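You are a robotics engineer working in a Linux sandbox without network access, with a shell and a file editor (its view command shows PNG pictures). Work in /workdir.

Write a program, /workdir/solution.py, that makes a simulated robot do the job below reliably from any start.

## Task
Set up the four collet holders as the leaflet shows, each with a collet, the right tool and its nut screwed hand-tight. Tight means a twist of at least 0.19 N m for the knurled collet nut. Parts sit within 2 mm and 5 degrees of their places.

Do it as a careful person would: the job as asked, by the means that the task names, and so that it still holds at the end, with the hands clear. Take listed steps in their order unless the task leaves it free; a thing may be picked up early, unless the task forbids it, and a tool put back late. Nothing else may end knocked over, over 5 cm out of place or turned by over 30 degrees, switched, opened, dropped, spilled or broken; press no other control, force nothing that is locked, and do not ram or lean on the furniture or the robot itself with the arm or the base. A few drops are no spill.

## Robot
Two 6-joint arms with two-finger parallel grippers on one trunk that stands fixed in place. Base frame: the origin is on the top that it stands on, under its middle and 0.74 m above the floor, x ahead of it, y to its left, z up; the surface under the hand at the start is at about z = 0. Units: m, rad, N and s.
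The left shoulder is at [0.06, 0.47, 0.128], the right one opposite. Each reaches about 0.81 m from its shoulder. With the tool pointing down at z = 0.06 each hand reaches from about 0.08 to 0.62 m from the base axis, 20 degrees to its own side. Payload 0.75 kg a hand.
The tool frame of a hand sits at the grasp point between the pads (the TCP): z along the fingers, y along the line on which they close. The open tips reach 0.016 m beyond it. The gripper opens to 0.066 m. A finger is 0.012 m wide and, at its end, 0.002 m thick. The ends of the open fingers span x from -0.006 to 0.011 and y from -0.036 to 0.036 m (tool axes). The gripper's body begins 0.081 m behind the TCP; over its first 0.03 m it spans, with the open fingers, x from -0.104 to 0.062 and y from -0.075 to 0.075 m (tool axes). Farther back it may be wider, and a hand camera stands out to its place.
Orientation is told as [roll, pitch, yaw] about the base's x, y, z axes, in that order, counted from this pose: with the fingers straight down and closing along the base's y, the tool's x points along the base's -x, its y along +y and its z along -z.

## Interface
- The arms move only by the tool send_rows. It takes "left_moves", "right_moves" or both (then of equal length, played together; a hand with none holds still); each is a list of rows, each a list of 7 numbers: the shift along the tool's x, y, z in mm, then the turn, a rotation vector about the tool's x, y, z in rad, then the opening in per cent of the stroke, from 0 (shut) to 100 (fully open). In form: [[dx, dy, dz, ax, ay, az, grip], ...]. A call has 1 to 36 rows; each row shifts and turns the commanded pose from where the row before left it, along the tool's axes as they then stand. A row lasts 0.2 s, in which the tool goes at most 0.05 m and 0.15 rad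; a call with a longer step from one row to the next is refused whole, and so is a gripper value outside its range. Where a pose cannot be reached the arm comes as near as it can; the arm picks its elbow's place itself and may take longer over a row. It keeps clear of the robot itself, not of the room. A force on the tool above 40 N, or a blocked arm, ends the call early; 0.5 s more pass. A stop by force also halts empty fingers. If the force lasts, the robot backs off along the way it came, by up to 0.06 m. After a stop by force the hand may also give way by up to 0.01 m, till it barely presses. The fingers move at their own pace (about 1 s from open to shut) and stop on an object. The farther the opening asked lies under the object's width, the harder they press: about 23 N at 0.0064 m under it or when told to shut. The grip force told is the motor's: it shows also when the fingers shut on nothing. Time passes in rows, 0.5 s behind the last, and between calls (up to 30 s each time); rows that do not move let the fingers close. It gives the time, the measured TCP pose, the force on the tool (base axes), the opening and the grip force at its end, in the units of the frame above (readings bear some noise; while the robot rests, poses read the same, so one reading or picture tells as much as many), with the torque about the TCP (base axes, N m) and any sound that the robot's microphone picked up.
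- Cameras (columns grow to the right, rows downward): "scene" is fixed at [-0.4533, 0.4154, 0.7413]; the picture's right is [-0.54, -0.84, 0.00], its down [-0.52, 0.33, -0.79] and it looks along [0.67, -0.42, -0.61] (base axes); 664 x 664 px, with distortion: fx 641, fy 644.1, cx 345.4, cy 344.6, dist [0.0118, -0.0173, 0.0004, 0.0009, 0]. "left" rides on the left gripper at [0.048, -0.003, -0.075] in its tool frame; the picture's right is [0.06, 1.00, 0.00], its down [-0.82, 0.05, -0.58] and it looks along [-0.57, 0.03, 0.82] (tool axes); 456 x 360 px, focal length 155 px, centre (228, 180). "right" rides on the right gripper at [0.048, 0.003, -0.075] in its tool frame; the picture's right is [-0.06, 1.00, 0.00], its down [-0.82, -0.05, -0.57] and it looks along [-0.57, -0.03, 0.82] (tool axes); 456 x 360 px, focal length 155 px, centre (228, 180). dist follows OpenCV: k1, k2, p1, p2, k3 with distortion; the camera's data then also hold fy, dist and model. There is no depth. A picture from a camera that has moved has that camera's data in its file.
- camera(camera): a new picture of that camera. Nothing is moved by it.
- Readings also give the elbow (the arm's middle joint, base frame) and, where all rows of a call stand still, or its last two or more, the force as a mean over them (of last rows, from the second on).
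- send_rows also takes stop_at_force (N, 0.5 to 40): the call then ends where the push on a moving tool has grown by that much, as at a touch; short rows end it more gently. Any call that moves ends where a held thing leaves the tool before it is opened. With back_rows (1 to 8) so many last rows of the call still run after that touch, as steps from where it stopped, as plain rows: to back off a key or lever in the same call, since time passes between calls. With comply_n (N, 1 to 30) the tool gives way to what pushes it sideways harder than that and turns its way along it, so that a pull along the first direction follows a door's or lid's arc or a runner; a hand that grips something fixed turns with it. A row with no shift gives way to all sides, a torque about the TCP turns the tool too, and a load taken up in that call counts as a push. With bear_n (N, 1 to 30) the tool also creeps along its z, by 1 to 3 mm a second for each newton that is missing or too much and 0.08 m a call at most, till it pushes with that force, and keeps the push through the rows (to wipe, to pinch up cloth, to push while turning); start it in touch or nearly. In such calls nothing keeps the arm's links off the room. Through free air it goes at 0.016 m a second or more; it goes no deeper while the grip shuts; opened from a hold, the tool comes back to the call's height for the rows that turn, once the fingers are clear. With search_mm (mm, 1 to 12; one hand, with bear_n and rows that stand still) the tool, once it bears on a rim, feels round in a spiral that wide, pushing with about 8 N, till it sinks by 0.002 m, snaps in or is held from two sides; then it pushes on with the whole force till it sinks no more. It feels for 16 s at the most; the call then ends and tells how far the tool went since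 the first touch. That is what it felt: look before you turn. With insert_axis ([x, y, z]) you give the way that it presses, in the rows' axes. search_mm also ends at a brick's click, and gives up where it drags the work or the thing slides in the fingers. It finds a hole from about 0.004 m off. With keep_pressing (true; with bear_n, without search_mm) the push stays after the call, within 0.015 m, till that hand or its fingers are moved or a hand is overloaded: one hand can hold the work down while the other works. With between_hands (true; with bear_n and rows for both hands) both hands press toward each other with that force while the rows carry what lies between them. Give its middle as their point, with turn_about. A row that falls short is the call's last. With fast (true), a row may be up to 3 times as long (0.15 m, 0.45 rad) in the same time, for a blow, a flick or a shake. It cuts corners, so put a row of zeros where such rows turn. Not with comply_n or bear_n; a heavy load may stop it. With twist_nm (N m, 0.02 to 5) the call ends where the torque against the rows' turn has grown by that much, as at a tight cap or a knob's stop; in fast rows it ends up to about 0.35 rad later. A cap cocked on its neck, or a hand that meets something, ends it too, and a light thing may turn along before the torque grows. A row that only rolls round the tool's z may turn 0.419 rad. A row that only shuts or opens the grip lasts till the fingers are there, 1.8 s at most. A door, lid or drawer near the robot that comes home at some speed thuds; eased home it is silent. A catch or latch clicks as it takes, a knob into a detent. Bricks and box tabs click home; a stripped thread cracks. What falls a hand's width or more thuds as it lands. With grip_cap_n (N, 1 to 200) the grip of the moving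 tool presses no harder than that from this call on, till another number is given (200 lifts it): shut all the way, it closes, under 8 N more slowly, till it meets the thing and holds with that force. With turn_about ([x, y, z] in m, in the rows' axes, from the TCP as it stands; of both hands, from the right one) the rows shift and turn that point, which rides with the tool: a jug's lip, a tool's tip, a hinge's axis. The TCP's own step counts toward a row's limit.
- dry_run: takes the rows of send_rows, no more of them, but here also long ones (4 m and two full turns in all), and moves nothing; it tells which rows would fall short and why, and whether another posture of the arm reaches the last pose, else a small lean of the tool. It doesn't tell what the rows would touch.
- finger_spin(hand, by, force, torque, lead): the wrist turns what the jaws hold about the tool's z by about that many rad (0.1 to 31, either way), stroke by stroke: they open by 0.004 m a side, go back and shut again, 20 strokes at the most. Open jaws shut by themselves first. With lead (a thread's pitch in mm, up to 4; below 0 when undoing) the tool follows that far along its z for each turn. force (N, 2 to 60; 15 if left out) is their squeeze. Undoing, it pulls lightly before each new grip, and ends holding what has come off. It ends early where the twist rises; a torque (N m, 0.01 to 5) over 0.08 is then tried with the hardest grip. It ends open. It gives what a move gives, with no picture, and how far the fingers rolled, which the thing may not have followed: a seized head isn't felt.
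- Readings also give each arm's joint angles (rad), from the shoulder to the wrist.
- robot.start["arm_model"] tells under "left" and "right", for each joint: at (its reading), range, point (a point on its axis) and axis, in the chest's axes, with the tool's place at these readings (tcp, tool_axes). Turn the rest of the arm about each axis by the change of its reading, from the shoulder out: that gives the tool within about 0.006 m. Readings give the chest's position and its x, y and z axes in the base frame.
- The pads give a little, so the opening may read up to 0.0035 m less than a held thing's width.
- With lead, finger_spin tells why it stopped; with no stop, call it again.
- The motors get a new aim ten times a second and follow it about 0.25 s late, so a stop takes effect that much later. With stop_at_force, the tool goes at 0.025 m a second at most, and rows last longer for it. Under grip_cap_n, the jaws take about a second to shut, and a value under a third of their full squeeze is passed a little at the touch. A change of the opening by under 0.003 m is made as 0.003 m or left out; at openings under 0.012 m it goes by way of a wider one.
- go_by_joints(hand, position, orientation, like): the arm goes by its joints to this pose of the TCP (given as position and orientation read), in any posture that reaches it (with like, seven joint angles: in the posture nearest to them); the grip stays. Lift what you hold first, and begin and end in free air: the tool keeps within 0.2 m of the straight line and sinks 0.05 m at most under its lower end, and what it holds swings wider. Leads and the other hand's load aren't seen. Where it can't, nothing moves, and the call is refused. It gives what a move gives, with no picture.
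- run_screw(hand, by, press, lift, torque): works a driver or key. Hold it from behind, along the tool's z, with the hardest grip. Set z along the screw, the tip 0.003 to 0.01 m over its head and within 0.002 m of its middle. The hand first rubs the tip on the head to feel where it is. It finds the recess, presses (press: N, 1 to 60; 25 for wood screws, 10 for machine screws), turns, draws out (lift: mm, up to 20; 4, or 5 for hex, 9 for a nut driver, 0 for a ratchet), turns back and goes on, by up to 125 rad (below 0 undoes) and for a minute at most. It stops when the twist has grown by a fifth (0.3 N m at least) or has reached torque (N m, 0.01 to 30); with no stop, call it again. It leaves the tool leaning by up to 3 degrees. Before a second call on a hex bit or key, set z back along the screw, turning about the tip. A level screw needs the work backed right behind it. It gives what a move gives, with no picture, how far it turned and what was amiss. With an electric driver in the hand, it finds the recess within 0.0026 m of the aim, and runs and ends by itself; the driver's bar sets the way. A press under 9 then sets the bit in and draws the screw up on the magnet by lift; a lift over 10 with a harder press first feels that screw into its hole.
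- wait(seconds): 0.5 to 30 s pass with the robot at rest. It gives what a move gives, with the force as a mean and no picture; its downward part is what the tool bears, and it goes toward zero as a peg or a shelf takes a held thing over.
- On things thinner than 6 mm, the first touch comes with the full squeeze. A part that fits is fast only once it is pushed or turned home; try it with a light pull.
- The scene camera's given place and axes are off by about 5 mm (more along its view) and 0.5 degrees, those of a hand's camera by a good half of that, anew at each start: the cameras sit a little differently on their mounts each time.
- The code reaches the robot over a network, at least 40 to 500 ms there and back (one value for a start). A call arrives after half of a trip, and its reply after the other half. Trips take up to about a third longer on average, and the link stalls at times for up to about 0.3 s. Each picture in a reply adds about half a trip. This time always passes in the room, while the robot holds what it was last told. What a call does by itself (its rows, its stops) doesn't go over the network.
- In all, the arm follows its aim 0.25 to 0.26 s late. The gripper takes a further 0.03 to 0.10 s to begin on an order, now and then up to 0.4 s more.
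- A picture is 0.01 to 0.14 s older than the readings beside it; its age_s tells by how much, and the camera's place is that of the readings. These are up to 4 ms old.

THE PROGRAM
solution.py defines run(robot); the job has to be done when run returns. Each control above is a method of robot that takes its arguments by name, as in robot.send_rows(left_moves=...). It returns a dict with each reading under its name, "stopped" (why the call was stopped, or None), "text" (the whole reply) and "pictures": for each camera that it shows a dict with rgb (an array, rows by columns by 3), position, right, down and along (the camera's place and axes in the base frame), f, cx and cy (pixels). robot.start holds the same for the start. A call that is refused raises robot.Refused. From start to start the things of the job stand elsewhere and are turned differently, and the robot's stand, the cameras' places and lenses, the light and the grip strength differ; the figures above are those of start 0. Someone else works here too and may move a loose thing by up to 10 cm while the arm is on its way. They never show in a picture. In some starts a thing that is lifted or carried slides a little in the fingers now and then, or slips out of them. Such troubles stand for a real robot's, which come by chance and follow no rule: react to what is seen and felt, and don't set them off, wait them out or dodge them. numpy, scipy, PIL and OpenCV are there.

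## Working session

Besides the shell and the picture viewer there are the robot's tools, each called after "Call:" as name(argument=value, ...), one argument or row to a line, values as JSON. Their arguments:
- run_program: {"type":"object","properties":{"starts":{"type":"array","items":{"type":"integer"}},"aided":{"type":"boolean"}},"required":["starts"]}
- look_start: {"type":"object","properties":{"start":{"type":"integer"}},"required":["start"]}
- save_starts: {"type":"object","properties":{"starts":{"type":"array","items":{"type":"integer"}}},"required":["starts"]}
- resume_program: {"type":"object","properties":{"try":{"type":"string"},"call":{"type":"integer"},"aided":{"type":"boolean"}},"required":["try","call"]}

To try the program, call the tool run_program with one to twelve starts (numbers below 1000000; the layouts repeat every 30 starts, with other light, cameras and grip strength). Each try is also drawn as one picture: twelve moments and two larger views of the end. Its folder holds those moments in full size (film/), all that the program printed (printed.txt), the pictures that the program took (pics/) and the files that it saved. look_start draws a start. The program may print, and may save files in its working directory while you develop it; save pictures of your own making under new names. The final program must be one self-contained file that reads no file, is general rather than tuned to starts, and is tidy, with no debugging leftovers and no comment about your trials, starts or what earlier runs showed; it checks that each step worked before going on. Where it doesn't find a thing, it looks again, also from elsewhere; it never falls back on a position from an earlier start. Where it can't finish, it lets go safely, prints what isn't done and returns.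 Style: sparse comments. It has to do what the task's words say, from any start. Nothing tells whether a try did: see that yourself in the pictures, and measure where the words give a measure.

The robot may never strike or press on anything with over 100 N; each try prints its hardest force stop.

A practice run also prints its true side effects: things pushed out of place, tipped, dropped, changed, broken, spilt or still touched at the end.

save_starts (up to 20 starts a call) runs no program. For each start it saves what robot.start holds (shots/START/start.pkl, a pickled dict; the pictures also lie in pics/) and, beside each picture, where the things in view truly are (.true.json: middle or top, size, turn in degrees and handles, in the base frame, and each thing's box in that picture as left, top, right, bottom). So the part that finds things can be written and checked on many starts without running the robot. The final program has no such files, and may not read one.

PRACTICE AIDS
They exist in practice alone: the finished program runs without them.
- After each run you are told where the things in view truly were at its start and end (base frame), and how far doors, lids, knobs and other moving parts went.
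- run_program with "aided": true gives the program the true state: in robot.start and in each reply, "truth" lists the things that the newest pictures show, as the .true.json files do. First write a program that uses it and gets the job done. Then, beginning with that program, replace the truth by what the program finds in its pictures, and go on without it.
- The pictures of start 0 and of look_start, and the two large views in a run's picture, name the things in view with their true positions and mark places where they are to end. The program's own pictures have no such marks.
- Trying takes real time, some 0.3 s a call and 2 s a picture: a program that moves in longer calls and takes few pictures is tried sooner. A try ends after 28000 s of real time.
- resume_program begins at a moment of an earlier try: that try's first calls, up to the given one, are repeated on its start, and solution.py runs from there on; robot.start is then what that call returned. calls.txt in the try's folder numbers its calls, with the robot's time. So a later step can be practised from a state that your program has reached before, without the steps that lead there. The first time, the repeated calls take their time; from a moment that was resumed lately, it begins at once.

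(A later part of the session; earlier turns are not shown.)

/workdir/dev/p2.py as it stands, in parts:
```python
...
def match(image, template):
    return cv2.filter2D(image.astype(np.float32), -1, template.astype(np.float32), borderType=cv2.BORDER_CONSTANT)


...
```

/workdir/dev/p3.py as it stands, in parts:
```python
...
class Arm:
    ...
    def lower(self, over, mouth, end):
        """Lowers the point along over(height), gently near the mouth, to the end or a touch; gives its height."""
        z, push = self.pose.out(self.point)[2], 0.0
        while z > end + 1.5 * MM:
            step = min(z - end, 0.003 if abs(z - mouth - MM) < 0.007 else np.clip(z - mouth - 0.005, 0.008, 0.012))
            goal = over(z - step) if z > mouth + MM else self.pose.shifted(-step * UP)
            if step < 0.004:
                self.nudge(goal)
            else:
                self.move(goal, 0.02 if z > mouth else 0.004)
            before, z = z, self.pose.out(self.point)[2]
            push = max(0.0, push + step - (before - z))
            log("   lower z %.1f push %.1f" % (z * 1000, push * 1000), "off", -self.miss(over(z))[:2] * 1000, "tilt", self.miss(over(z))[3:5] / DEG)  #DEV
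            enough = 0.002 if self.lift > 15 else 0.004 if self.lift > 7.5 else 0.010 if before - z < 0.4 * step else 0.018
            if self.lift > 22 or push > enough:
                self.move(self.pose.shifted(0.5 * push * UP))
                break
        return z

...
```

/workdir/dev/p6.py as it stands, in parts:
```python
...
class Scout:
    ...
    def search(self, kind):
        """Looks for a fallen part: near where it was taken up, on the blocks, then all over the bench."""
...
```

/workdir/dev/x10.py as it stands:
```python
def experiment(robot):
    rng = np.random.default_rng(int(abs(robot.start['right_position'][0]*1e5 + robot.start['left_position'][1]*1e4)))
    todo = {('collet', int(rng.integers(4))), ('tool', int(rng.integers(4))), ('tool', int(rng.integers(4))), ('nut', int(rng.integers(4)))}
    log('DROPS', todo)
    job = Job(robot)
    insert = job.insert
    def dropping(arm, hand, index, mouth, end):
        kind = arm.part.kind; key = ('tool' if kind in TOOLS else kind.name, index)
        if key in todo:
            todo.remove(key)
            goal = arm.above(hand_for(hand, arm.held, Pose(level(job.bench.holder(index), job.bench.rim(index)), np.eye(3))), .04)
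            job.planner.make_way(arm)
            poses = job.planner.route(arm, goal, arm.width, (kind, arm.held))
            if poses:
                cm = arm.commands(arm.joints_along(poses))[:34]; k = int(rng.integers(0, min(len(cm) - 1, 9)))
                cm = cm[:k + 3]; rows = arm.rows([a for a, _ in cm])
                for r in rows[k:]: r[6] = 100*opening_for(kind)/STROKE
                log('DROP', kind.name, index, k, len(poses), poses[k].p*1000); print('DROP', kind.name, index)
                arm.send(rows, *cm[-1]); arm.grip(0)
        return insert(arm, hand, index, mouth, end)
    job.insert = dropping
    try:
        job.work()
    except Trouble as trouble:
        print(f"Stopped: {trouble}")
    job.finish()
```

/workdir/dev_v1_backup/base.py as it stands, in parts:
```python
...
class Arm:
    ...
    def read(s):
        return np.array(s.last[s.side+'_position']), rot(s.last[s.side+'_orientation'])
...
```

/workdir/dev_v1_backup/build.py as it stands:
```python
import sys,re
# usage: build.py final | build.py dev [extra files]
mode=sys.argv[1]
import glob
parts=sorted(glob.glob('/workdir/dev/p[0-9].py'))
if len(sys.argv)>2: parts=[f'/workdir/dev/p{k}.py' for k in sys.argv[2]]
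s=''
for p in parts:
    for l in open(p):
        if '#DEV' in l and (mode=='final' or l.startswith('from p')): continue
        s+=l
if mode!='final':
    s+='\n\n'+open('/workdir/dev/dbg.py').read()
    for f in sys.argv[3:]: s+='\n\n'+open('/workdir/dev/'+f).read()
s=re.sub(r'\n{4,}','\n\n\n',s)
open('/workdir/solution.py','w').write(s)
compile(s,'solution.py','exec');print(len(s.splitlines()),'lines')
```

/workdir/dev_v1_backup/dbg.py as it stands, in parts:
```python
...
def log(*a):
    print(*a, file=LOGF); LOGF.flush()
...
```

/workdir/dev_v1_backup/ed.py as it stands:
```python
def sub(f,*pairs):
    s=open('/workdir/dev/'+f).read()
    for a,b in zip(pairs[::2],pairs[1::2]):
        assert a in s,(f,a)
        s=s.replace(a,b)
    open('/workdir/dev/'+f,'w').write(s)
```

View /workdir/v/a.png

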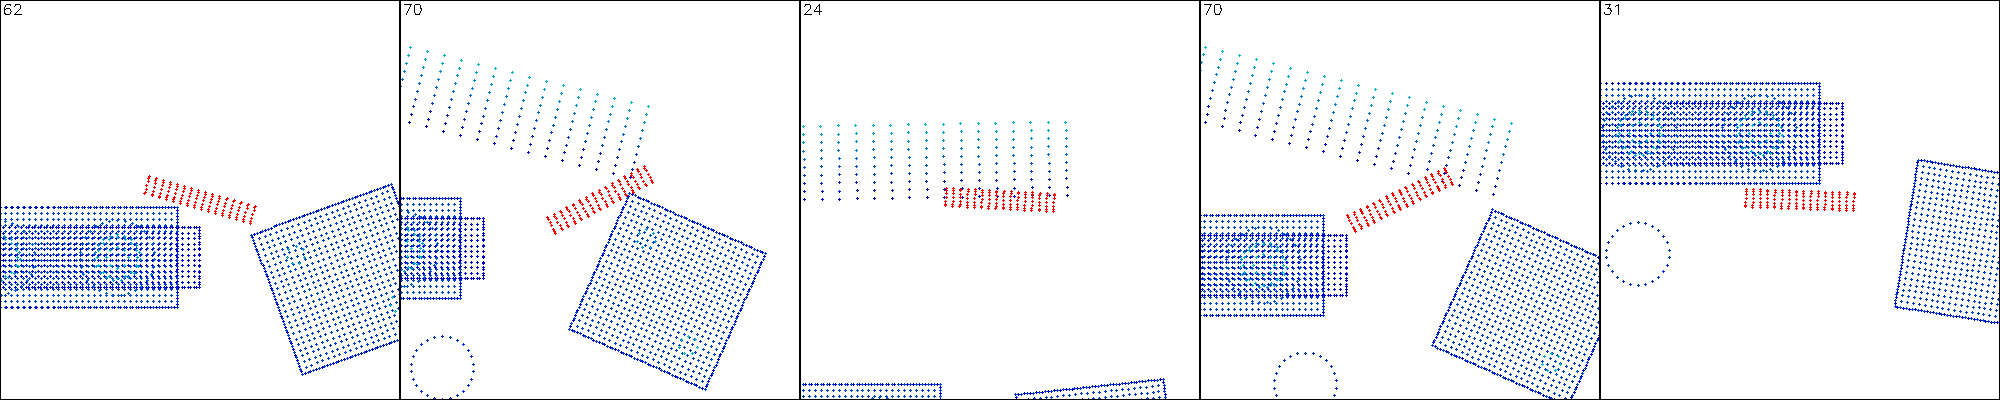

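```bash
cd /workdir; cat > dev/t51.py <<'E'
import re,glob,numpy as np
rows=[]
for f in glob.glob('runs/02[567]_start*/log.txt'):
    L=open(f).read().split('\n');seq=[]
    for i,l in enumerate(L+['x']):
        m=re.match(r'   lower z (\S+) push (\S+)',l)
        if m: seq.append((float(m[1]),float(m[2]),eval(re.search(r'F (\[.*?\])',L[i-1])[1])[2]))
        elif seq and not l.startswith('  #'):
            for k,(z,p,F) in enumerate(seq): rows.append((F,p,z-seq[-1][0],k==len(seq)-1,seq[min(k+1,len(seq)-1)][2]))
            seq=[]
R=np.array(rows);print(len(R))
for lo,hi in((7.5,10),(10,12),(12,15),(15,18),(18,22),(22,99)):
    for pl,ph in((0,2),(2,4.01)):
        s=(R[:,0]>lo)&(R[:,0]<=hi)&(R[:,1]>=pl)&(R[:,1]<ph)&(R[:,3]==0)
        print(lo,hi,'push',pl,ph,'n',s.sum(),'went on >2mm:',(R[s,2]>2).sum(),'next F max %.0f'%(R[s,4].max() if s.any() else 0))
print(np.sort(R[:,0])[-25:])
E
python3 dev/t51.py
```

```text
3840
7.5 10 push 0 2 n 7 went on >2mm: 1 next F max 19
7.5 10 push 2 4.01 n 17 went on >2mm: 2 next F max 18
10 12 push 0 2 n 1 went on >2mm: 1 next F max 14
10 12 push 2 4.01 n 19 went on >2mm: 4 next F max 21
12 15 push 0 2 n 2 went on >2mm: 0 next F max 32
12 15 push 2 4.01 n 9 went on >2mm: 2 next F max 30
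15 18 push 0 2 n 0 went on >2mm: 0 next F max 0
15 18 push 2 4.01 n 11 went on >2mm: 0 next F max 35
18 22 push 0 2 n 0 went on >2mm: 0 next F max 0
18 22 push 2 4.01 n 2 went on >2mm: 0 next F max 30
22 99 push 0 2 n 0 went on >2mm: 0 next F max 0
22 99 push 2 4.01 n 1 went on >2mm: 0 next F max 34
[19.9 20.6 20.8 21.2 21.4 21.4 21.5 21.9 22.  22.1 22.8 23.6 23.7 24.8
 26.1 26.6 26.7 29.1 29.6 29.7 31.5 31.9 34.  34.5 35.3]
```

```bash
cd /workdir/dev; python3 - <<'E'
from ed import sub
sub('p3.py','''            enough = 0.002 if self.lift > 15 else 0.004 if self.lift > 7.5 else 0.010 if before - z < 0.4 * step else 0.018
            if self.lift > 22 or push > enough:
''','''            if self.lift > 15 or push > (0.004 if self.lift > 7.5 else 0.010 if before - z < 0.4 * step else 0.018):
''')
s=open('x10.py').read()
s=s.replace("todo = {('collet', int(rng.integers(4))), ('tool', int(rng.integers(4))), ('tool', int(rng.integers(4))), ('nut', int(rng.integers(4)))}",
"todo = {(k, int(i)) for k, n in (('collet', 2), ('tool', 1), ('nut', 2)) for i in rng.permutation(4)[:n]}").replace("min(len(cm) - 1, 9)","min(len(cm) - 1, 6)")
open('x11.py','w').write(s)
E
cd ..; python3 dev/build.py dev 1234567 x11.py
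```

```text
2099 lines
```

Call:
run_program(
  starts=[49,51,82,85,87,88,31,68,72,74,75,77],
  aided=true,
)

```text
start 49: the program ran to its end; ended at 3512 s after 2069 calls; force stops 0; side effects: none; picture: runs/028_start49/film.png
truly, at the start (base frame, m): collet middle [0.236, 0.311, 0.027], turned -94.0 degrees; spot drill middle [0.288, -0.25, 0.043], turned -103.0 degrees; collet middle [0.05, 0.152, 0.017], turned -77.0 degrees; twist drill middle [0.223, -0.291, 0.05], turned -63.0 degrees; collet middle [0.457, 0.236, 0.017], turned -8.0 degrees; countersink middle [0.275, -0.303, 0.044], turned -23.0 degrees; collet middle [0.287, 0.254, 0.027], turned -43.0 degrees; reamer middle [0.235, -0.238, 0.048], turned 17.0 degrees; knurled collet nut middle [0.11, 0.05, 0.012], turned -65.0 degrees; knurled collet nut middle [0.197, 0.117, 0.012], turned -168.0 degrees; knurled collet nut middle [0.136, -0.036, 0.012], turned 60.0 degrees; knurled collet nut middle [0.014, -0.095, 0.012], turned 160.0 degrees; leaflet middle [0.467, -0.032, 0.133], turned -101.0 degrees; collet block middle [0.261, 0.282, 0.01], turned -94.0 degrees; tool block middle [0.255, -0.27, 0.016], turned -103.0 degrees
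truly, at the end (base frame, m): spot drill middle [0.325, -0.226, 0.006], turned -154.0 degrees; collet middle [0.285, 0.12, 0.072], turned 67.0 degrees; twist drill middle [0.285, 0.04, 0.09], turned -89.0 degrees; collet middle [0.285, -0.12, 0.072], turned 20.0 degrees; countersink middle [0.285, -0.04, 0.084], turned -39.0 degrees; collet middle [0.285, -0.04, 0.072], turned -18.0 degrees; reamer middle [0.285, -0.12, 0.088], turned -14.0 degrees; knurled collet nut middle [0.285, -0.04, 0.08], turned 14.0 degrees; knurled collet nut middle [0.285, -0.12, 0.08], turned 148.0 degrees; knurled collet nut middle [0.074, -0.064, 0.012], turned 164.0 degrees; knurled collet nut middle [0.285, 0.04, 0.08], turned 50.0 degrees; collet block middle [0.261, 0.282, 0.01], turned -94.0 degrees; tool block middle [0.255, -0.27, 0.016], turned -103.0 degrees
DROP collet 3
T4: the collet slipped out
DROP collet 0
T1: the collet slipped out
DROP silver spot drill 0
T1: the silver spot drill slipped out
T1: no silver spot drill was found
T1: no silver spot drill was found
T1: no silver spot drill was found
T1: no silver spot drill could be put in
T1: no silver spot drill was found
T1: no silver spot drill was found
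T1: no silver spot drill was found
T1: no silver spot drill could be put in
T2: the arm fell short
DROP nut 1
T2: the nut slipped out
DROP nut 2
T3: the nut slipped out
Not done: T1 lacks its silver spot drill, nut.

start 51: the program ran to its end; ended at 2476 s after 1469 calls; force stops 0; side effects: none; picture: runs/028_start51/film.png
truly, at the start (base frame, m): collet middle [0.182, 0.104, 0.017], turned 80.0 degrees; spot drill middle [0.246, -0.311, 0.043], turned -82.0 degrees; collet middle [0.232, 0.118, 0.017], turned -139.0 degrees; twist drill middle [0.2, -0.371, 0.05], turned -42.0 degrees; collet middle [0.443, 0.121, 0.017], turned -2.0 degrees; countersink middle [0.253, -0.364, 0.044], turned -2.0 degrees; collet middle [0.352, 0.113, 0.027], turned -27.0 degrees; reamer middle [0.193, -0.318, 0.048], turned 38.0 degrees; knurled collet nut middle [0.216, 0.024, 0.012], turned -170.0 degrees; knurled collet nut middle [0.211, -0.046, 0.012], turned -177.0 degrees; knurled collet nut middle [0.188, -0.12, 0.012], turned -21.0 degrees; knurled collet nut middle [0.242, -0.237, 0.012], turned -47.0 degrees; collet block middle [0.319, 0.134, 0.01], turned -78.0 degrees; tool block middle [0.223, -0.341, 0.016], turned -82.0 degrees; leaflet middle [0.602, -0.227, 0.133], turned -96.0 degrees
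truly, at the end (base frame, m): collet middle [0.335, -0.059, 0.072], turned 60.0 degrees; spot drill middle [0.335, 0.02, 0.083], turned -112.0 degrees; collet middle [0.335, -0.14, 0.072], turned 113.0 degrees; twist drill middle [0.335, -0.06, 0.09], turned -56.0 degrees; collet middle [0.335, 0.02, 0.072], turned 58.0 degrees; countersink middle [0.335, -0.14, 0.084], turned 109.0 degrees; collet middle [0.335, -0.22, 0.072], turned -44.0 degrees; reamer middle [0.335, -0.22, 0.088], turned 7.0 degrees; knurled collet nut middle [0.335, -0.22, 0.08], turned -24.0 degrees; knurled collet nut middle [0.335, 0.02, 0.08], turned -112.0 degrees; knurled collet nut middle [0.335, -0.06, 0.08], turned -75.0 degrees; knurled collet nut middle [0.335, -0.14, 0.08], turned -176.0 degrees; tool block middle [0.224, -0.341, 0.016], turned -82.0 degrees; collet block middle [0.319, 0.134, 0.01], turned -78.0 degrees; leaflet middle [0.602, -0.227, 0.133], turned -96.0 degrees
DROP collet 3
T4: the collet slipped out
DROP collet 2
T3: the collet slipped out
DROP brown countersink 2
T3: the brown countersink slipped out
DROP nut 0
T1: the nut slipped out
DROP nut 3
T4: the nut slipped out
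All four holders are set up.

start 82: the program ran to its end; ended at 1663 s after 1155 calls; force stops 0; side effects: none; picture: runs/028_start82/film.png
truly, at the start (base frame, m): collet middle [0.248, 0.222, 0.027], turned -99.0 degrees; spot drill middle [0.327, -0.353, 0.043], turned -77.0 degrees; collet middle [0.082, 0.142, 0.017], turned 128.0 degrees; twist drill middle [0.287, -0.418, 0.05], turned -37.0 degrees; collet middle [0.302, 0.214, 0.027], turned -65.0 degrees; countersink middle [0.34, -0.405, 0.044], turned 3.0 degrees; collet middle [0.294, 0.16, 0.027], turned -48.0 degrees; reamer middle [0.275, -0.365, 0.048], turned 43.0 degrees; knurled collet nut middle [0.144, 0.068, 0.012], turned 164.0 degrees; knurled collet nut middle [0.142, -0.063, 0.012], turned 129.0 degrees; knurled collet nut middle [0.144, -0.143, 0.012], turned 41.0 degrees; knurled collet nut middle [0.088, -0.278, 0.012], turned 129.0 degrees; collet block middle [0.271, 0.191, 0.01], turned -99.0 degrees; leaflet middle [0.522, -0.035, 0.133], turned -91.0 degrees; tool block middle [0.307, -0.385, 0.016], turned -77.0 degrees
truly, at the end (base frame, m): collet middle [0.235, 0.02, 0.072], turned -108.0 degrees; spot drill middle [0.235, 0.02, 0.083], turned -64.0 degrees; collet middle [0.235, -0.22, 0.072], turned 56.0 degrees; twist drill middle [0.235, -0.06, 0.09], turned -40.0 degrees; collet middle [0.235, -0.06, 0.072], turned 178.0 degrees; countersink middle [0.235, -0.14, 0.084], turned 4.0 degrees; collet middle [0.235, -0.14, 0.072], turned -105.0 degrees; reamer middle [0.235, -0.22, 0.088], turned 1.0 degrees; knurled collet nut middle [0.235, 0.02, 0.08], turned -31.0 degrees; knurled collet nut middle [0.235, -0.06, 0.08], turned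 -66.0 degrees; knurled collet nut middle [0.235, -0.14, 0.08], turned -100.0 degrees; knurled collet nut middle [0.235, -0.22, 0.08], turned 42.0 degrees; tool block middle [0.307, -0.385, 0.016], turned -77.0 degrees; collet block middle [0.27, 0.191, 0.01], turned -99.0 degrees
DROP collet 1
T2: the collet slipped out
DROP collet 0
T1: the collet slipped out
DROP silver spot drill 0
T1: the silver spot drill slipped out
DROP nut 1
T2: the nut slipped out
DROP nut 2
T3: the nut slipped out
All four holders are set up.

start 85: the program ran to its end; ended at 1825 s after 1518 calls; force stops 0; side effects: none; picture: runs/028_start85/film.png
truly, at the start (base frame, m): collet middle [0.167, 0.287, 0.017], turned 167.0 degrees; spot drill middle [0.375, -0.349, 0.043], turned -107.0 degrees; collet middle [0.283, 0.174, 0.017], turned 86.0 degrees; twist drill middle [0.307, -0.384, 0.05], turned -67.0 degrees; collet middle [0.293, 0.258, 0.017], turned 20.0 degrees; countersink middle [0.359, -0.4, 0.044], turned -27.0 degrees; collet middle [0.333, 0.154, 0.017], turned -41.0 degrees; reamer middle [0.323, -0.333, 0.048], turned 13.0 degrees; knurled collet nut middle [0.177, 0.054, 0.012], turned 168.0 degrees; knurled collet nut middle [0.194, -0.132, 0.012], turned 61.0 degrees; knurled collet nut middle [0.089, -0.143, 0.012], turned 144.0 degrees; knurled collet nut middle [0.146, -0.236, 0.012], turned -26.0 degrees; leaflet middle [0.492, 0.039, 0.133], turned -83.0 degrees; tool block middle [0.341, -0.366, 0.016], turned -107.0 degrees; collet block middle [0.178, 0.223, 0.01], turned -88.0 degrees
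truly, at the end (base frame, m): collet middle [0.286, -0.01, 0.072], turned 89.0 degrees; spot drill middle [0.285, 0.07, 0.083], turned -78.0 degrees; collet middle [0.285, -0.17, 0.072], turned 69.0 degrees; twist drill middle [0.285, -0.01, 0.09], turned -67.0 degrees; collet middle [0.285, -0.09, 0.072], turned 33.0 degrees; countersink middle [0.285, -0.09, 0.084], turned -25.0 degrees; collet middle [0.285, 0.07, 0.072], turned 0.0 degrees; reamer middle [0.285, -0.17, 0.088], turned 17.0 degrees; knurled collet nut middle [0.285, 0.07, 0.08], turned -128.0 degrees; knurled collet nut middle [0.285, -0.01, 0.08], turned -112.0 degrees; knurled collet nut middle [0.285, -0.09, 0.08], turned 24.0 degrees; knurled collet nut middle [0.285, -0.17, 0.08], turned -128.0 degrees; tool block middle [0.341, -0.367, 0.016], turned -107.0 degrees; collet block middle [0.178, 0.223, 0.01], turned -88.0 degrees
DROP collet 3
T4: the collet slipped out
DROP collet 1
T2: the collet slipped out
T2: stopped in row 21 (left hand): the held thing left the tool; the commanded pose is now the measured one
DROP black reamer 3
T4: the black reamer slipped out
DROP nut 0
T1: the nut slipped out
DROP nut 3
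T4: the nut slipped out
All four holders are set up.

start 87: the program ran to its end; ended at 2047 s after 1517 calls; force stops 0; side effects: none; picture: runs/028_start87/film.png
truly, at the start (base frame, m): collet middle [0.174, 0.31, 0.027], turned -74.0 degrees; spot drill middle [0.251, -0.28, 0.043], turned -94.0 degrees; collet middle [0.378, 0.208, 0.017], turned 1.0 degrees; twist drill middle [0.194, -0.33, 0.05], turned -54.0 degrees; collet middle [0.444, 0.265, 0.017], turned -54.0 degrees; countersink middle [0.248, -0.334, 0.044], turned -14.0 degrees; collet middle [0.241, 0.273, 0.027], turned -23.0 degrees; reamer middle [0.197, -0.276, 0.048], turned 26.0 degrees; knurled collet nut middle [0.123, 0.093, 0.012], turned 160.0 degrees; knurled collet nut middle [0.209, 0.07, 0.012], turned -16.0 degrees; knurled collet nut middle [0.203, -0.031, 0.012], turned -50.0 degrees; knurled collet nut middle [0.181, -0.165, 0.012], turned -113.0 degrees; collet block middle [0.207, 0.292, 0.01], turned -74.0 degrees; leaflet middle [0.575, -0.057, 0.133], turned -90.0 degrees; tool block middle [0.223, -0.305, 0.016], turned -94.0 degrees
truly, at the end (base frame, m): spot drill middle [0.335, 0.121, 0.083], turned -35.0 degrees; collet middle [0.335, -0.12, 0.072], turned 14.0 degrees; twist drill middle [0.335, 0.04, 0.09], turned -84.0 degrees; collet middle [0.335, -0.04, 0.072], turned -35.0 degrees; countersink middle [0.335, -0.04, 0.084], turned -29.0 degrees; reamer middle [0.335, -0.12, 0.088], turned -19.0 degrees; knurled collet nut middle [0.335, 0.12, 0.08], turned -156.0 degrees; knurled collet nut middle [0.335, -0.04, 0.08], turned -9.0 degrees; knurled collet nut middle [0.335, 0.04, 0.08], turned 20.0 degrees; knurled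 collet nut middle [0.335, -0.12, 0.08], turned -140.0 degrees; tool block middle [0.222, -0.305, 0.016], turned -94.0 degrees; collet block middle [0.207, 0.292, 0.01], turned -74.0 degrees
DROP collet 1
T2: the collet slipped out
DROP collet 0
T1: the collet slipped out
DROP silver spot drill 0
T1: the silver spot drill slipped out
DROP nut 1
T2: the nut slipped out
DROP nut 2
T3: the nut slipped out
All four holders are set up.

start 88: the program ran to its end; ended at 1862 s after 1159 calls; force stops 0; side effects: none; picture: runs/028_start88/film.png
truly, at the start (base frame, m): collet middle [0.278, 0.342, 0.027], turned -129.0 degrees; spot drill middle [0.445, -0.288, 0.043], turned -95.0 degrees; collet middle [0.299, 0.178, 0.017], turned -117.0 degrees; twist drill middle [0.386, -0.338, 0.05], turned -55.0 degrees; collet middle [0.451, 0.298, 0.017], turned 102.0 degrees; countersink middle [0.44, -0.342, 0.044], turned -15.0 degrees; collet middle [0.286, 0.266, 0.027], turned -78.0 degrees; reamer middle [0.391, -0.284, 0.048], turned 25.0 degrees; knurled collet nut middle [0.223, 0.155, 0.012], turned 8.0 degrees; knurled collet nut middle [0.236, 0.088, 0.012], turned -100.0 degrees; knurled collet nut middle [0.244, -0.099, 0.012], turned 161.0 degrees; knurled collet nut middle [0.112, -0.086, 0.012], turned 3.0 degrees; collet block middle [0.282, 0.304, 0.01], turned -129.0 degrees; leaflet middle [0.529, -0.021, 0.133], turned -99.0 degrees; tool block middle [0.416, -0.313, 0.016], turned -95.0 degrees
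truly, at the end (base frame, m): spot drill middle [0.335, 0.12, 0.083], turned -109.0 degrees; collet middle [0.335, -0.12, 0.072], turned -120.0 degrees; twist drill middle [0.335, 0.04, 0.09], turned -56.0 degrees; collet middle [0.335, -0.04, 0.072], turned 130.0 degrees; countersink middle [0.335, -0.04, 0.084], turned -16.0 degrees; reamer middle [0.335, -0.121, 0.088], turned -104.0 degrees; knurled collet nut middle [0.335, 0.12, 0.08], turned 79.0 degrees; knurled collet nut middle [0.335, 0.04, 0.08], turned 59.0 degrees; knurled collet nut middle [0.335, -0.12, 0.08], turned 0.0 degrees; knurled collet nut middle [0.335, -0.04, 0.08], turned -113.0 degrees; collet block middle [0.282, 0.304, 0.01], turned -129.0 degrees; tool block middle [0.415, -0.313, 0.016], turned -94.0 degrees
DROP collet 2
T3: the collet slipped out
DROP collet 0
T1: the collet slipped out
DROP black reamer 3
T4: the black reamer slipped out
DROP nut 0
T1: the nut slipped out
DROP nut 2
T3: the nut slipped out
All four holders are set up.

start 31: the program ran to its end; ended at 194 s after 116 calls; force stops 10, the hardest at 53 N; side effects: none; picture: runs/028_start31/film.png
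truly, at the start (base frame, m): collet middle [0.139, 0.319, 0.027], turned -62.0 degrees; spot drill middle [0.192, -0.245, 0.043], turned -99.0 degrees; collet middle [0.279, 0.24, 0.017], turned -35.0 degrees; twist drill middle [0.13, -0.29, 0.05], turned -59.0 degrees; collet middle [0.186, 0.193, 0.017], turned 121.0 degrees; countersink middle [0.184, -0.298, 0.044], turned -19.0 degrees; collet middle [0.264, 0.173, 0.017], turned -85.0 degrees; reamer middle [0.139, -0.236, 0.048], turned 21.0 degrees; knurled collet nut middle [0.152, 0.085, 0.012], turned 177.0 degrees; knurled collet nut middle [0.056, 0.099, 0.012], turned -91.0 degrees; knurled collet nut middle [0.154, -0.039, 0.012], turned -17.0 degrees; knurled collet nut middle [-0.028, -0.103, 0.012], turned -78.0 degrees; leaflet middle [0.492, -0.101, 0.133], turned -100.0 degrees; collet block middle [0.176, 0.307, 0.01], turned -62.0 degrees; tool block middle [0.161, -0.267, 0.016], turned -99.0 degrees
truly, at the end (base frame, m): collet middle [0.139, 0.319, 0.027], turned -62.0 degrees; spot drill middle [0.192, -0.245, 0.043], turned -99.0 degrees; collet middle [0.279, 0.24, 0.017], turned -35.0 degrees; twist drill middle [0.13, -0.29, 0.05], turned -59.0 degrees; collet middle [0.186, 0.193, 0.017], turned 121.0 degrees; countersink middle [0.184, -0.298, 0.044], turned -19.0 degrees; collet middle [0.259, 0.201, 0.011], turned -146.0 degrees; reamer middle [0.139, -0.236, 0.048], turned 21.0 degrees; knurled collet nut middle [0.152, 0.085, 0.012], turned 177.0 degrees; knurled collet nut middle [0.056, 0.099, 0.012], turned -91.0 degrees; knurled collet nut middle [0.154, -0.039, 0.012], turned -17.0 degrees; knurled collet nut middle [-0.028, -0.103, 0.012], turned -78.0 degrees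; tool block middle [0.161, -0.267, 0.016], turned -99.0 degrees; leaflet middle [0.492, -0.101, 0.133], turned -100.0 degrees; collet block middle [0.176, 0.307, 0.01], turned -62.0 degrees
DROP collet 3
T4: the collet slipped out
T4: stopped in row 2 (right hand): the force on the tool passed its limit at 50 N (the readings are from after the stop); the commanded pose is now the measured one
T3: stopped in row 3 (right hand): the force on the tool passed its limit at 45 N (the readings are from after the stop); the commanded pose is now the measured one
AttributeError: 'float' object has no attribute 'astype'

start 68: the program ran to its end; ended at 2342 s after 1676 calls; force stops 0; side effects: none; picture: runs/028_start68/film.png
truly, at the start (base frame, m): collet middle [0.237, 0.365, 0.017], turned 156.0 degrees; spot drill middle [0.366, -0.297, 0.043], turned -82.0 degrees; collet middle [0.291, 0.192, 0.017], turned 31.0 degrees; twist drill middle [0.32, -0.358, 0.05], turned -42.0 degrees; collet middle [0.427, 0.265, 0.017], turned 169.0 degrees; countersink middle [0.374, -0.35, 0.044], turned -2.0 degrees; collet middle [0.242, 0.2, 0.017], turned 66.0 degrees; reamer middle [0.313, -0.304, 0.048], turned 38.0 degrees; knurled collet nut middle [0.191, 0.097, 0.012], turned -55.0 degrees; knurled collet nut middle [0.194, 0.003, 0.012], turned -98.0 degrees; knurled collet nut middle [0.192, -0.145, 0.012], turned -56.0 degrees; knurled collet nut middle [0.386, -0.217, 0.012], turned -78.0 degrees; collet block middle [0.294, 0.309, 0.01], turned -94.0 degrees; leaflet middle [0.587, -0.015, 0.133], turned -96.0 degrees; tool block middle [0.343, -0.327, 0.016], turned -82.0 degrees
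truly, at the end (base frame, m): collet middle [0.335, -0.04, 0.072], turned 173.0 degrees; spot drill middle [0.335, 0.12, 0.083], turned -15.0 degrees; collet middle [0.335, 0.04, 0.072], turned -70.0 degrees; twist drill middle [0.335, 0.04, 0.09], turned -164.0 degrees; collet middle [0.335, 0.12, 0.072], turned -29.0 degrees; countersink middle [0.335, -0.04, 0.084], turned -2.0 degrees; collet middle [0.335, -0.12, 0.072], turned 105.0 degrees; reamer middle [0.335, -0.12, 0.088], turned 8.0 degrees; knurled collet nut middle [0.335, -0.12, 0.08], turned 99.0 degrees; knurled collet nut middle [0.335, 0.12, 0.08], turned -46.0 degrees; knurled collet nut middle [0.335, 0.04, 0.08], turned -67.0 degrees; knurled collet nut middle [0.335, -0.04, 0.08], turned 138.0 degrees; tool block middle [0.343, -0.327, 0.016], turned -82.0 degrees; collet block middle [0.294, 0.309, 0.01], turned -94.0 degrees
DROP collet 3
T4: the collet slipped out
DROP collet 2
T3: the collet slipped out
T1: stopped in row 5 (left hand): the held thing left the tool; the commanded pose is now the measured one
T1: the collet is not where it was
T1: the collet is not where it was
DROP silver spot drill 0
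T1: the silver spot drill slipped out
DROP nut 0
T1: the nut slipped out
DROP nut 1
T2: the nut slipped out
T4: stopped in row 5 (right hand): the held thing left the tool; the commanded pose is now the measured one
All four holders are set up.

start 72: the program ran to its end; ended at 1532 s after 1223 calls; force stops 0; side effects: none; picture: runs/028_start72/film.png
truly, at the start (base frame, m): collet middle [0.223, 0.257, 0.027], turned -90.0 degrees; spot drill middle [0.333, -0.301, 0.043], turned -101.0 degrees; collet middle [0.199, 0.143, 0.017], turned 56.0 degrees; twist drill middle [0.269, -0.343, 0.05], turned -61.0 degrees; collet middle [0.393, 0.224, 0.017], turned 61.0 degrees; countersink middle [0.322, -0.354, 0.044], turned -21.0 degrees; collet middle [0.277, 0.203, 0.027], turned -39.0 degrees; reamer middle [0.28, -0.29, 0.048], turned 19.0 degrees; knurled collet nut middle [0.083, 0.078, 0.012], turned 25.0 degrees; knurled collet nut middle [0.147, -0.003, 0.012], turned -2.0 degrees; knurled collet nut middle [0.161, -0.066, 0.012], turned -171.0 degrees; knurled collet nut middle [0.166, -0.203, 0.012], turned 168.0 degrees; collet block middle [0.25, 0.23, 0.01], turned -90.0 degrees; leaflet middle [0.585, -0.093, 0.133], turned -83.0 degrees; tool block middle [0.301, -0.322, 0.016], turned -101.0 degrees
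truly, at the end (base frame, m): collet middle [0.285, 0.07, 0.072], turned -30.0 degrees; spot drill middle [0.286, 0.07, 0.083], turned -87.0 degrees; collet middle [0.285, -0.17, 0.072], turned 1.0 degrees; twist drill middle [0.285, -0.01, 0.09], turned -77.0 degrees; collet middle [0.285, -0.01, 0.072], turned 83.0 degrees; countersink middle [0.284, -0.09, 0.084], turned 35.0 degrees; collet middle [0.285, -0.09, 0.072], turned -26.0 degrees; reamer middle [0.285, -0.17, 0.088], turned -13.0 degrees; knurled collet nut middle [0.285, 0.07, 0.08], turned 89.0 degrees; knurled collet nut middle [0.285, -0.01, 0.08], turned -86.0 degrees; knurled collet nut middle [0.285, -0.17, 0.08], turned -178.0 degrees; knurled collet nut middle [0.285, -0.09, 0.08], turned 116.0 degrees; tool block middle [0.3, -0.323, 0.016], turned -101.0 degrees; collet block middle [0.25, 0.23, 0.01], turned -90.0 degrees
DROP collet 3
T4: the collet slipped out
DROP collet 0
T1: the collet slipped out
DROP brown countersink 2
T3: the brown countersink slipped out
DROP nut 0
T1: the nut slipped out
DROP nut 2
T3: the nut slipped out
All four holders are set up.

start 74: the program ran to its end; ended at 1992 s after 1433 calls; force stops 0; side effects: none; picture: runs/028_start74/film.png
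truly, at the start (base frame, m): collet middle [0.376, 0.186, 0.027], turned -119.0 degrees; spot drill middle [0.431, -0.331, 0.043], turned -112.0 degrees; collet middle [0.097, 0.042, 0.017], turned -48.0 degrees; twist drill middle [0.361, -0.362, 0.05], turned -72.0 degrees; collet middle [0.29, 0.16, 0.017], turned 176.0 degrees; countersink middle [0.411, -0.381, 0.044], turned -32.0 degrees; collet middle [0.397, 0.112, 0.027], turned -68.0 degrees; reamer middle [0.381, -0.311, 0.048], turned 8.0 degrees; knurled collet nut middle [0.242, 0.042, 0.012], turned 148.0 degrees; knurled collet nut middle [0.23, -0.037, 0.012], turned -43.0 degrees; knurled collet nut middle [0.122, -0.097, 0.012], turned 174.0 degrees; knurled collet nut middle [0.138, -0.258, 0.012], turned -46.0 degrees; collet block middle [0.386, 0.149, 0.01], turned -119.0 degrees; tool block middle [0.396, -0.346, 0.016], turned -112.0 degrees; leaflet middle [0.576, 0.031, 0.133], turned -87.0 degrees
truly, at the end (base frame, m): collet middle [0.335, -0.14, 0.072], turned -101.0 degrees; spot drill middle [0.335, 0.019, 0.083], turned -33.0 degrees; collet middle [0.335, 0.02, 0.072], turned -60.0 degrees; twist drill middle [0.335, -0.06, 0.09], turned -54.0 degrees; collet middle [0.335, -0.22, 0.072], turned 127.0 degrees; countersink middle [0.335, -0.14, 0.084], turned -30.0 degrees; collet middle [0.336, -0.06, 0.072], turned 60.0 degrees; reamer middle [0.335, -0.22, 0.088], turned -6.0 degrees; knurled collet nut middle [0.335, 0.02, 0.08], turned -131.0 degrees; knurled collet nut middle [0.335, -0.06, 0.08], turned 97.0 degrees; knurled collet nut middle [0.335, -0.14, 0.08], turned 110.0 degrees; knurled collet nut middle [0.335, -0.22, 0.08], turned -161.0 degrees; tool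 block middle [0.395, -0.347, 0.016], turned -111.0 degrees; collet block middle [0.385, 0.149, 0.01], turned -120.0 degrees
DROP collet 3
T4: the collet slipped out
DROP collet 2
T3: the collet slipped out
DROP silver spot drill 0
T1: the silver spot drill slipped out
DROP nut 2
T3: the nut slipped out
DROP nut 3
T4: the nut slipped out
All four holders are set up.

start 75: the program ran to its end; ended at 2948 s after 2379 calls; force stops 0; side effects: none; picture: runs/028_start75/film.png
truly, at the start (base frame, m): collet middle [0.247, 0.241, 0.027], turned -110.0 degrees; spot drill middle [0.346, -0.409, 0.043], turned -110.0 degrees; collet middle [0.161, 0.085, 0.017], turned -68.0 degrees; twist drill middle [0.277, -0.441, 0.05], turned -70.0 degrees; collet middle [0.298, 0.223, 0.027], turned -76.0 degrees; countersink middle [0.328, -0.459, 0.044], turned -30.0 degrees; collet middle [0.28, 0.172, 0.027], turned -59.0 degrees; reamer middle [0.295, -0.39, 0.048], turned 10.0 degrees; knurled collet nut middle [0.216, 0.004, 0.012], turned -175.0 degrees; knurled collet nut middle [0.247, -0.077, 0.012], turned -23.0 degrees; knurled collet nut middle [0.127, -0.063, 0.012], turned -174.0 degrees; knurled collet nut middle [0.236, -0.172, 0.012], turned -116.0 degrees; collet block middle [0.263, 0.207, 0.01], turned -110.0 degrees; leaflet middle [0.564, -0.022, 0.133], turned -80.0 degrees; tool block middle [0.311, -0.425, 0.016], turned -110.0 degrees
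truly, at the end (base frame, m): collet middle [0.334, -0.06, 0.072], turned -90.0 degrees; spot drill middle [0.335, 0.019, 0.083], turned -110.0 degrees; collet middle [0.335, -0.22, 0.072], turned -122.0 degrees; twist drill middle [0.335, -0.06, 0.09], turned 45.0 degrees; collet middle [0.335, -0.14, 0.072], turned -91.0 degrees; countersink middle [0.335, -0.14, 0.084], turned -17.0 degrees; collet middle [0.335, 0.019, 0.072], turned 125.0 degrees; reamer middle [0.335, -0.22, 0.088], turned -4.0 degrees; knurled collet nut middle [0.335, 0.02, 0.08], turned -107.0 degrees; knurled collet nut middle [0.335, -0.14, 0.08], turned -180.0 degrees; knurled collet nut middle [0.335, -0.06, 0.08], turned 130.0 degrees; knurled collet nut middle [0.335, -0.22, 0.08], turned 164.0 degrees; tool block middle [0.311, -0.425, 0.016], turned -110.0 degrees; collet block middle [0.262, 0.207, 0.01], turned -110.0 degrees
DROP collet 2
T3: the collet slipped out
DROP collet 1
T2: the collet slipped out
T2: the collet is not where it was
T2: the collet is not where it was
T2: the collet is not where it was
T2: the collet is not where it was
T2: the collet is not where it was
T2: no collet could be put in
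T1: stopped in row 1 (left hand): the held thing left the tool; the commanded pose is now the measured one
T2: no collet was found
DROP gold twist drill 1
T2: the gold twist drill slipped out
T2: the gold twist drill does not go in
DROP nut 0
T1: the nut slipped out
DROP nut 3
T4: the nut slipped out
All four holders are set up.

start 77: the program ran to its end; ended at 2492 s after 1878 calls; force stops 0; side effects: none; picture: runs/028_start77/film.png
truly, at the start (base frame, m): collet middle [0.195, 0.289, 0.027], turned -103.0 degrees; spot drill middle [0.192, -0.273, 0.043], turned -66.0 degrees; collet middle [0.193, 0.125, 0.017], turned -173.0 degrees; twist drill middle [0.165, -0.344, 0.05], turned -26.0 degrees; collet middle [0.42, 0.232, 0.017], turned 135.0 degrees; countersink middle [0.214, -0.322, 0.044], turned 14.0 degrees; collet middle [0.325, 0.213, 0.017], turned -89.0 degrees; reamer middle [0.143, -0.295, 0.048], turned 54.0 degrees; knurled collet nut middle [0.113, 0.037, 0.012], turned -166.0 degrees; knurled collet nut middle [0.184, 0.004, 0.012], turned -175.0 degrees; knurled collet nut middle [0.155, -0.093, 0.012], turned 39.0 degrees; knurled collet nut middle [0.124, -0.174, 0.012], turned -44.0 degrees; leaflet middle [0.471, -0.1, 0.133], turned -92.0 degrees; collet block middle [0.215, 0.257, 0.01], turned -103.0 degrees; tool block middle [0.179, -0.309, 0.016], turned -66.0 degrees
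truly, at the end (base frame, m): spot drill middle [0.285, 0.07, 0.083], turned -64.0 degrees; collet middle [0.285, -0.17, 0.072], turned 120.0 degrees; twist drill middle [0.285, -0.01, 0.09], turned -58.0 degrees; countersink middle [0.285, -0.09, 0.084], turned -17.0 degrees; collet middle [0.285, -0.09, 0.072], turned -76.0 degrees; reamer middle [0.285, -0.17, 0.088], turned 133.0 degrees; knurled collet nut middle [0.285, -0.17, 0.08], turned -170.0 degrees; knurled collet nut middle [0.285, 0.07, 0.08], turned -24.0 degrees; knurled collet nut middle [0.285, -0.01, 0.08], turned 42.0 degrees; knurled collet nut middle [0.285, -0.09, 0.08], turned 161.0 degrees; tool block middle [0.178, -0.31, 0.016], turned -66.0 degrees; collet block middle [0.215, 0.257, 0.01], turned -103.0 degrees
DROP collet 3
T4: the collet slipped out
DROP collet 0
T1: the collet slipped out
DROP black reamer 3
T4: the black reamer slipped out
T4: the black reamer does not go in
DROP nut 0
T1: the nut slipped out
DROP nut 2
T3: the nut slipped out
T4: no nut was found
All four holders are set up.
```

```bash
cd /workdir; sed -n '/^PLAN collet 3/,$p' runs/028_start31/log.txt | grep -v -E "^  fit|^TRUTH" | cut -c1-150 | sed -n '1,2p;11,34p'; grep -A12 Traceback runs/028_start31/log.txt | cut -c1-110 | tail -7
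```

```text
PLAN collet 3 left posture 0 stop None lean 20 at [264.06 175.33  -0.15] take [-49.79   0.   -20.  ] put [ 28.08   0.   -20.  ] gaps 30 15
  #70 send_rows l 27  t 134.7 p [264.2 174.   96.9] F [0.0, -0.9, 3.5] w 0.0451 0.0  tw -0.07 
  #82 send_rows l 5  t 146.8 p [262.9 172.7  83.9] F [0.8, 0.3, -5.1] w 0.0237 33.0  tw 0.09 
DROP collet 3 2 22 [265.78 174.94 174.34]
  #85 send_rows l 5  t 149.8 p [266.2 157.5 173.1] F [-5.3, 3.8, -1.5] w 0.0455 0.1  tw -0.04 
  #86 send_rows l 1  t 151.3 p [267.9 156.  173. ] F [-3.3, 4.1, -2.5] w 0.0 25.7  tw 0.06 
TROUBLE collet 3 the collet slipped out
  #87 send_rows l 1  t 152.9 p [268.1 155.8 173.2] F [-1.1, 1.6, -0.6] w 0.0448 0.0  tw -0.02 
  #88 send_rows l 3  t 154.3 p [265.5 155.4 222.1] F [0.5, -1.7, -4.0] w 0.0448 0.0  tw 0.04 
  #90 send_rows l 23  t 160.0 p [296.2 462.4 284. ] F [4.0, -0.4, 1.8] w 0.0448 0.0  tw -0.07 
  #92 send_rows r 28  t 167.3 p [ 237.1 -122.7  116.8] F [0.6, 0.3, 3.1] w 0.0451 0.1  tw -0.02 
  #94 send_rows r 2  t 169.3 p [ 243.3 -127.6   95.2] F [1.3, 0.7, 3.4] w 0.0451 0.1  tw 0.0 
  #95 send_rows r 1  t 170.9 p [ 244.5 -129.3   93.4] F [0.5, 0.4, 2.6] w 0.0 26.1  tw -0.02 
FEELS collet 0.0
  #96 send_rows r 1  t 176.7 p [ 244.3 -127.8   91.7] F [0.5, 0.7, 0.9] w 0.0174 0.0  tw -0.04 
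  #97 send_rows r 2  t 178.1 p [ 244.4 -127.8   91.7] F [1.3, 2.8, 2.8] w 0.0174 0.1 stopped in row 2 (right hand): the force on the tool passed its l
GAVE UP 3 stopped in row 2 (right hand): the force on the tool passed its limit at 50 N (the readings are from after the stop); the commanded pose is 
  #100 send_rows r 29  t 180.2 p [ 244.6 -127.8   91.8] F [1.4, 3.6, 2.9] w 0.0178 0.1 stopped in row 3 (right hand): the force on the tool passed its
TROUBLE collet 2 stopped in row 3 (right hand): the force on the tool passed its limit at 45 N (the readings are from after the stop); the commanded p
  #102 send_rows r 29  t 181.8 p [ 244.6 -127.7   91.9] F [1.5, 3.4, 2.3] w 0.0178 0.0 stopped in row 3 (right hand): the force on the tool passed its
no view [0.3  0.12 0.27]
  #104 send_rows r 29  t 183.6 p [ 244.7 -127.6   92.1] F [1.5, 2.5, 1.8] w 0.0178 0.1 stopped in row 3 (right hand): the force on the tool passed its
no view [0.24 0.02 0.25]
  #106 send_rows r 29  t 185.3 p [ 244.7 -127.1   92. ] F [1.3, 3.2, 3.7] w 0.0178 0.0 stopped in row 3 (right hand): the force on the tool passed its
no view [0.24 0.18 0.25]
  #108 send_rows r 29  t 187.0 p [ 244.8 -127.1   92.1] F [0.9, 2.4, 2.2] w 0.0178 0.1 stopped in row 3 (right hand): the force on the tool passed its
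    ~~~~~~~~^^
  File "solution.py", line 1988, in work
    step(index)
    ~~~~^^^^^^^
  File "solution.py", line 1934, in mount
    self.scout.survey()
    ~~~~~~~~~~~~~~~~~^^
```

```bash
cd /workdir; grep -B7 -m1 "fell short" runs/028_start49/log.txt | cut -c1-135; grep -E "^(LYING silver.*score 0.[4-9]|SEARCH silver.* 0.18 )" runs/028_start49/log.txt | head -5 | cut -c1-90; echo; sed -n '/^DROP collet 1/,$p' runs/028_start75/log.txt | grep -E "^(TRUTH (noted|doubted|located 0) collet|LYING.*score 0.[5-9]|TROUBLE|PLAN)" | cut -c1-112 | sed -n '1,17p'
```

```text
TRUTH located 1 knurled collet nut centre-mine [-0.07 -2.71 -0.05] tilt 0 mine 0 at [0.014, -0.095, 0.012]
  #1384 send_rows l 5  t 2354.0 p [ 24.1 -90.2  43.8] F [1.6, 7.5, 1.6] w 0.058 0.1  tw 0.04 
  #1385 send_rows l 1  t 2355.1 p [ 23.9 -90.3  43.5] F [0.4, 4.7, 2.2] w 0.058 0.0  tw -0.03 
  #1386 send_rows l 1  t 2356.2 p [ 23.9 -90.3  43.3] F [0.8, 6.4, 2.1] w 0.058 0.1  tw 0.02 
  #1387 send_rows l 1  t 2357.3 p [ 23.8 -90.1  43.3] F [1.0, 5.5, 1.9] w 0.058 0.1  tw 0.01 
  #1388 send_rows l 1  t 2358.4 p [ 23.7 -90.2  43.2] F [1.0, 5.2, 1.8] w 0.058 0.0  tw -0.01 
  #1389 send_rows l 1  t 2359.5 p [ 23.7 -90.2  43. ] F [1.4, 4.5, 1.2] w 0.058 0.1  tw 0.01 
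TROUBLE nut 1 the arm fell short
SEARCH silver spot drill 0.18 0.52 [ 322.43 -230.85    0.  ]
SEARCH silver spot drill 0.18 0.43 [ 343.43 -146.85    0.  ]
LYING silver spot drill score 0.40 [ 339.43 -162.85    0.  ] -102.16899219112956
LYING silver spot drill score 0.44 [ 221.07 -320.74    0.  ] 166.15776058793875
LYING silver spot drill score 0.43 [404. 141.   0.] -102.16899219112956

TROUBLE collet 1 the collet slipped out
TRUTH doubted collet centre-mine [ 0.36 -6.23 -6.23] tilt 82 mine 0 at [0.271, 0.128, 0.011]
LYING collet score 0.80 [272.07 127.74   0.  ] -127.9520929720166
TRUTH noted collet centre-mine [ 0.36 -0.23 -0.07] tilt 82 mine 82 at [0.271, 0.128, 0.011]
TRUTH noted collet centre-mine [-4.6   5.06  2.14] tilt 30 mine 0 at [0.25, 0.239, 0.029]
PLAN collet 1 left posture 0 stop None lean 20 at [256.89 232.21   9.86] take [  5.41   0.   -20.  ] put [ 47.5 
TROUBLE collet 1 the collet is not where it was
TRUTH doubted collet centre-mine [ 4.57 10.31 -6.1 ] tilt 82 mine 0 at [0.271, 0.128, 0.011]
LYING collet score 0.81 [272.72 126.96   0.  ] -127.9520929720166
TRUTH noted collet centre-mine [ 0.79 -0.82 -0.07] tilt 82 mine 82 at [0.271, 0.128, 0.011]
TRUTH noted collet centre-mine [-4.51  4.61  1.84] tilt 30 mine 0 at [0.25, 0.239, 0.029]
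PLAN collet 1 left posture 0 stop None lean 20 at [257.02 232.53  10.16] take [  5.36   0.   -20.  ] put [ 47.49
TROUBLE collet 1 the collet is not where it was
TRUTH noted collet centre-mine [-4.56  4.84  1.94] tilt 30 mine 0 at [0.25, 0.239, 0.029]
LYING collet score 0.80 [272.72 125.96   0.  ] -127.9520929720166
TRUTH noted collet centre-mine [ 0.72  0.25 -0.07] tilt 82 mine 82 at [0.271, 0.128, 0.011]
PLAN collet 1 left posture 0 stop None lean 20 at [257.07 232.3   10.06] take [  5.38   0.   -20.  ] put [ 47.49
```

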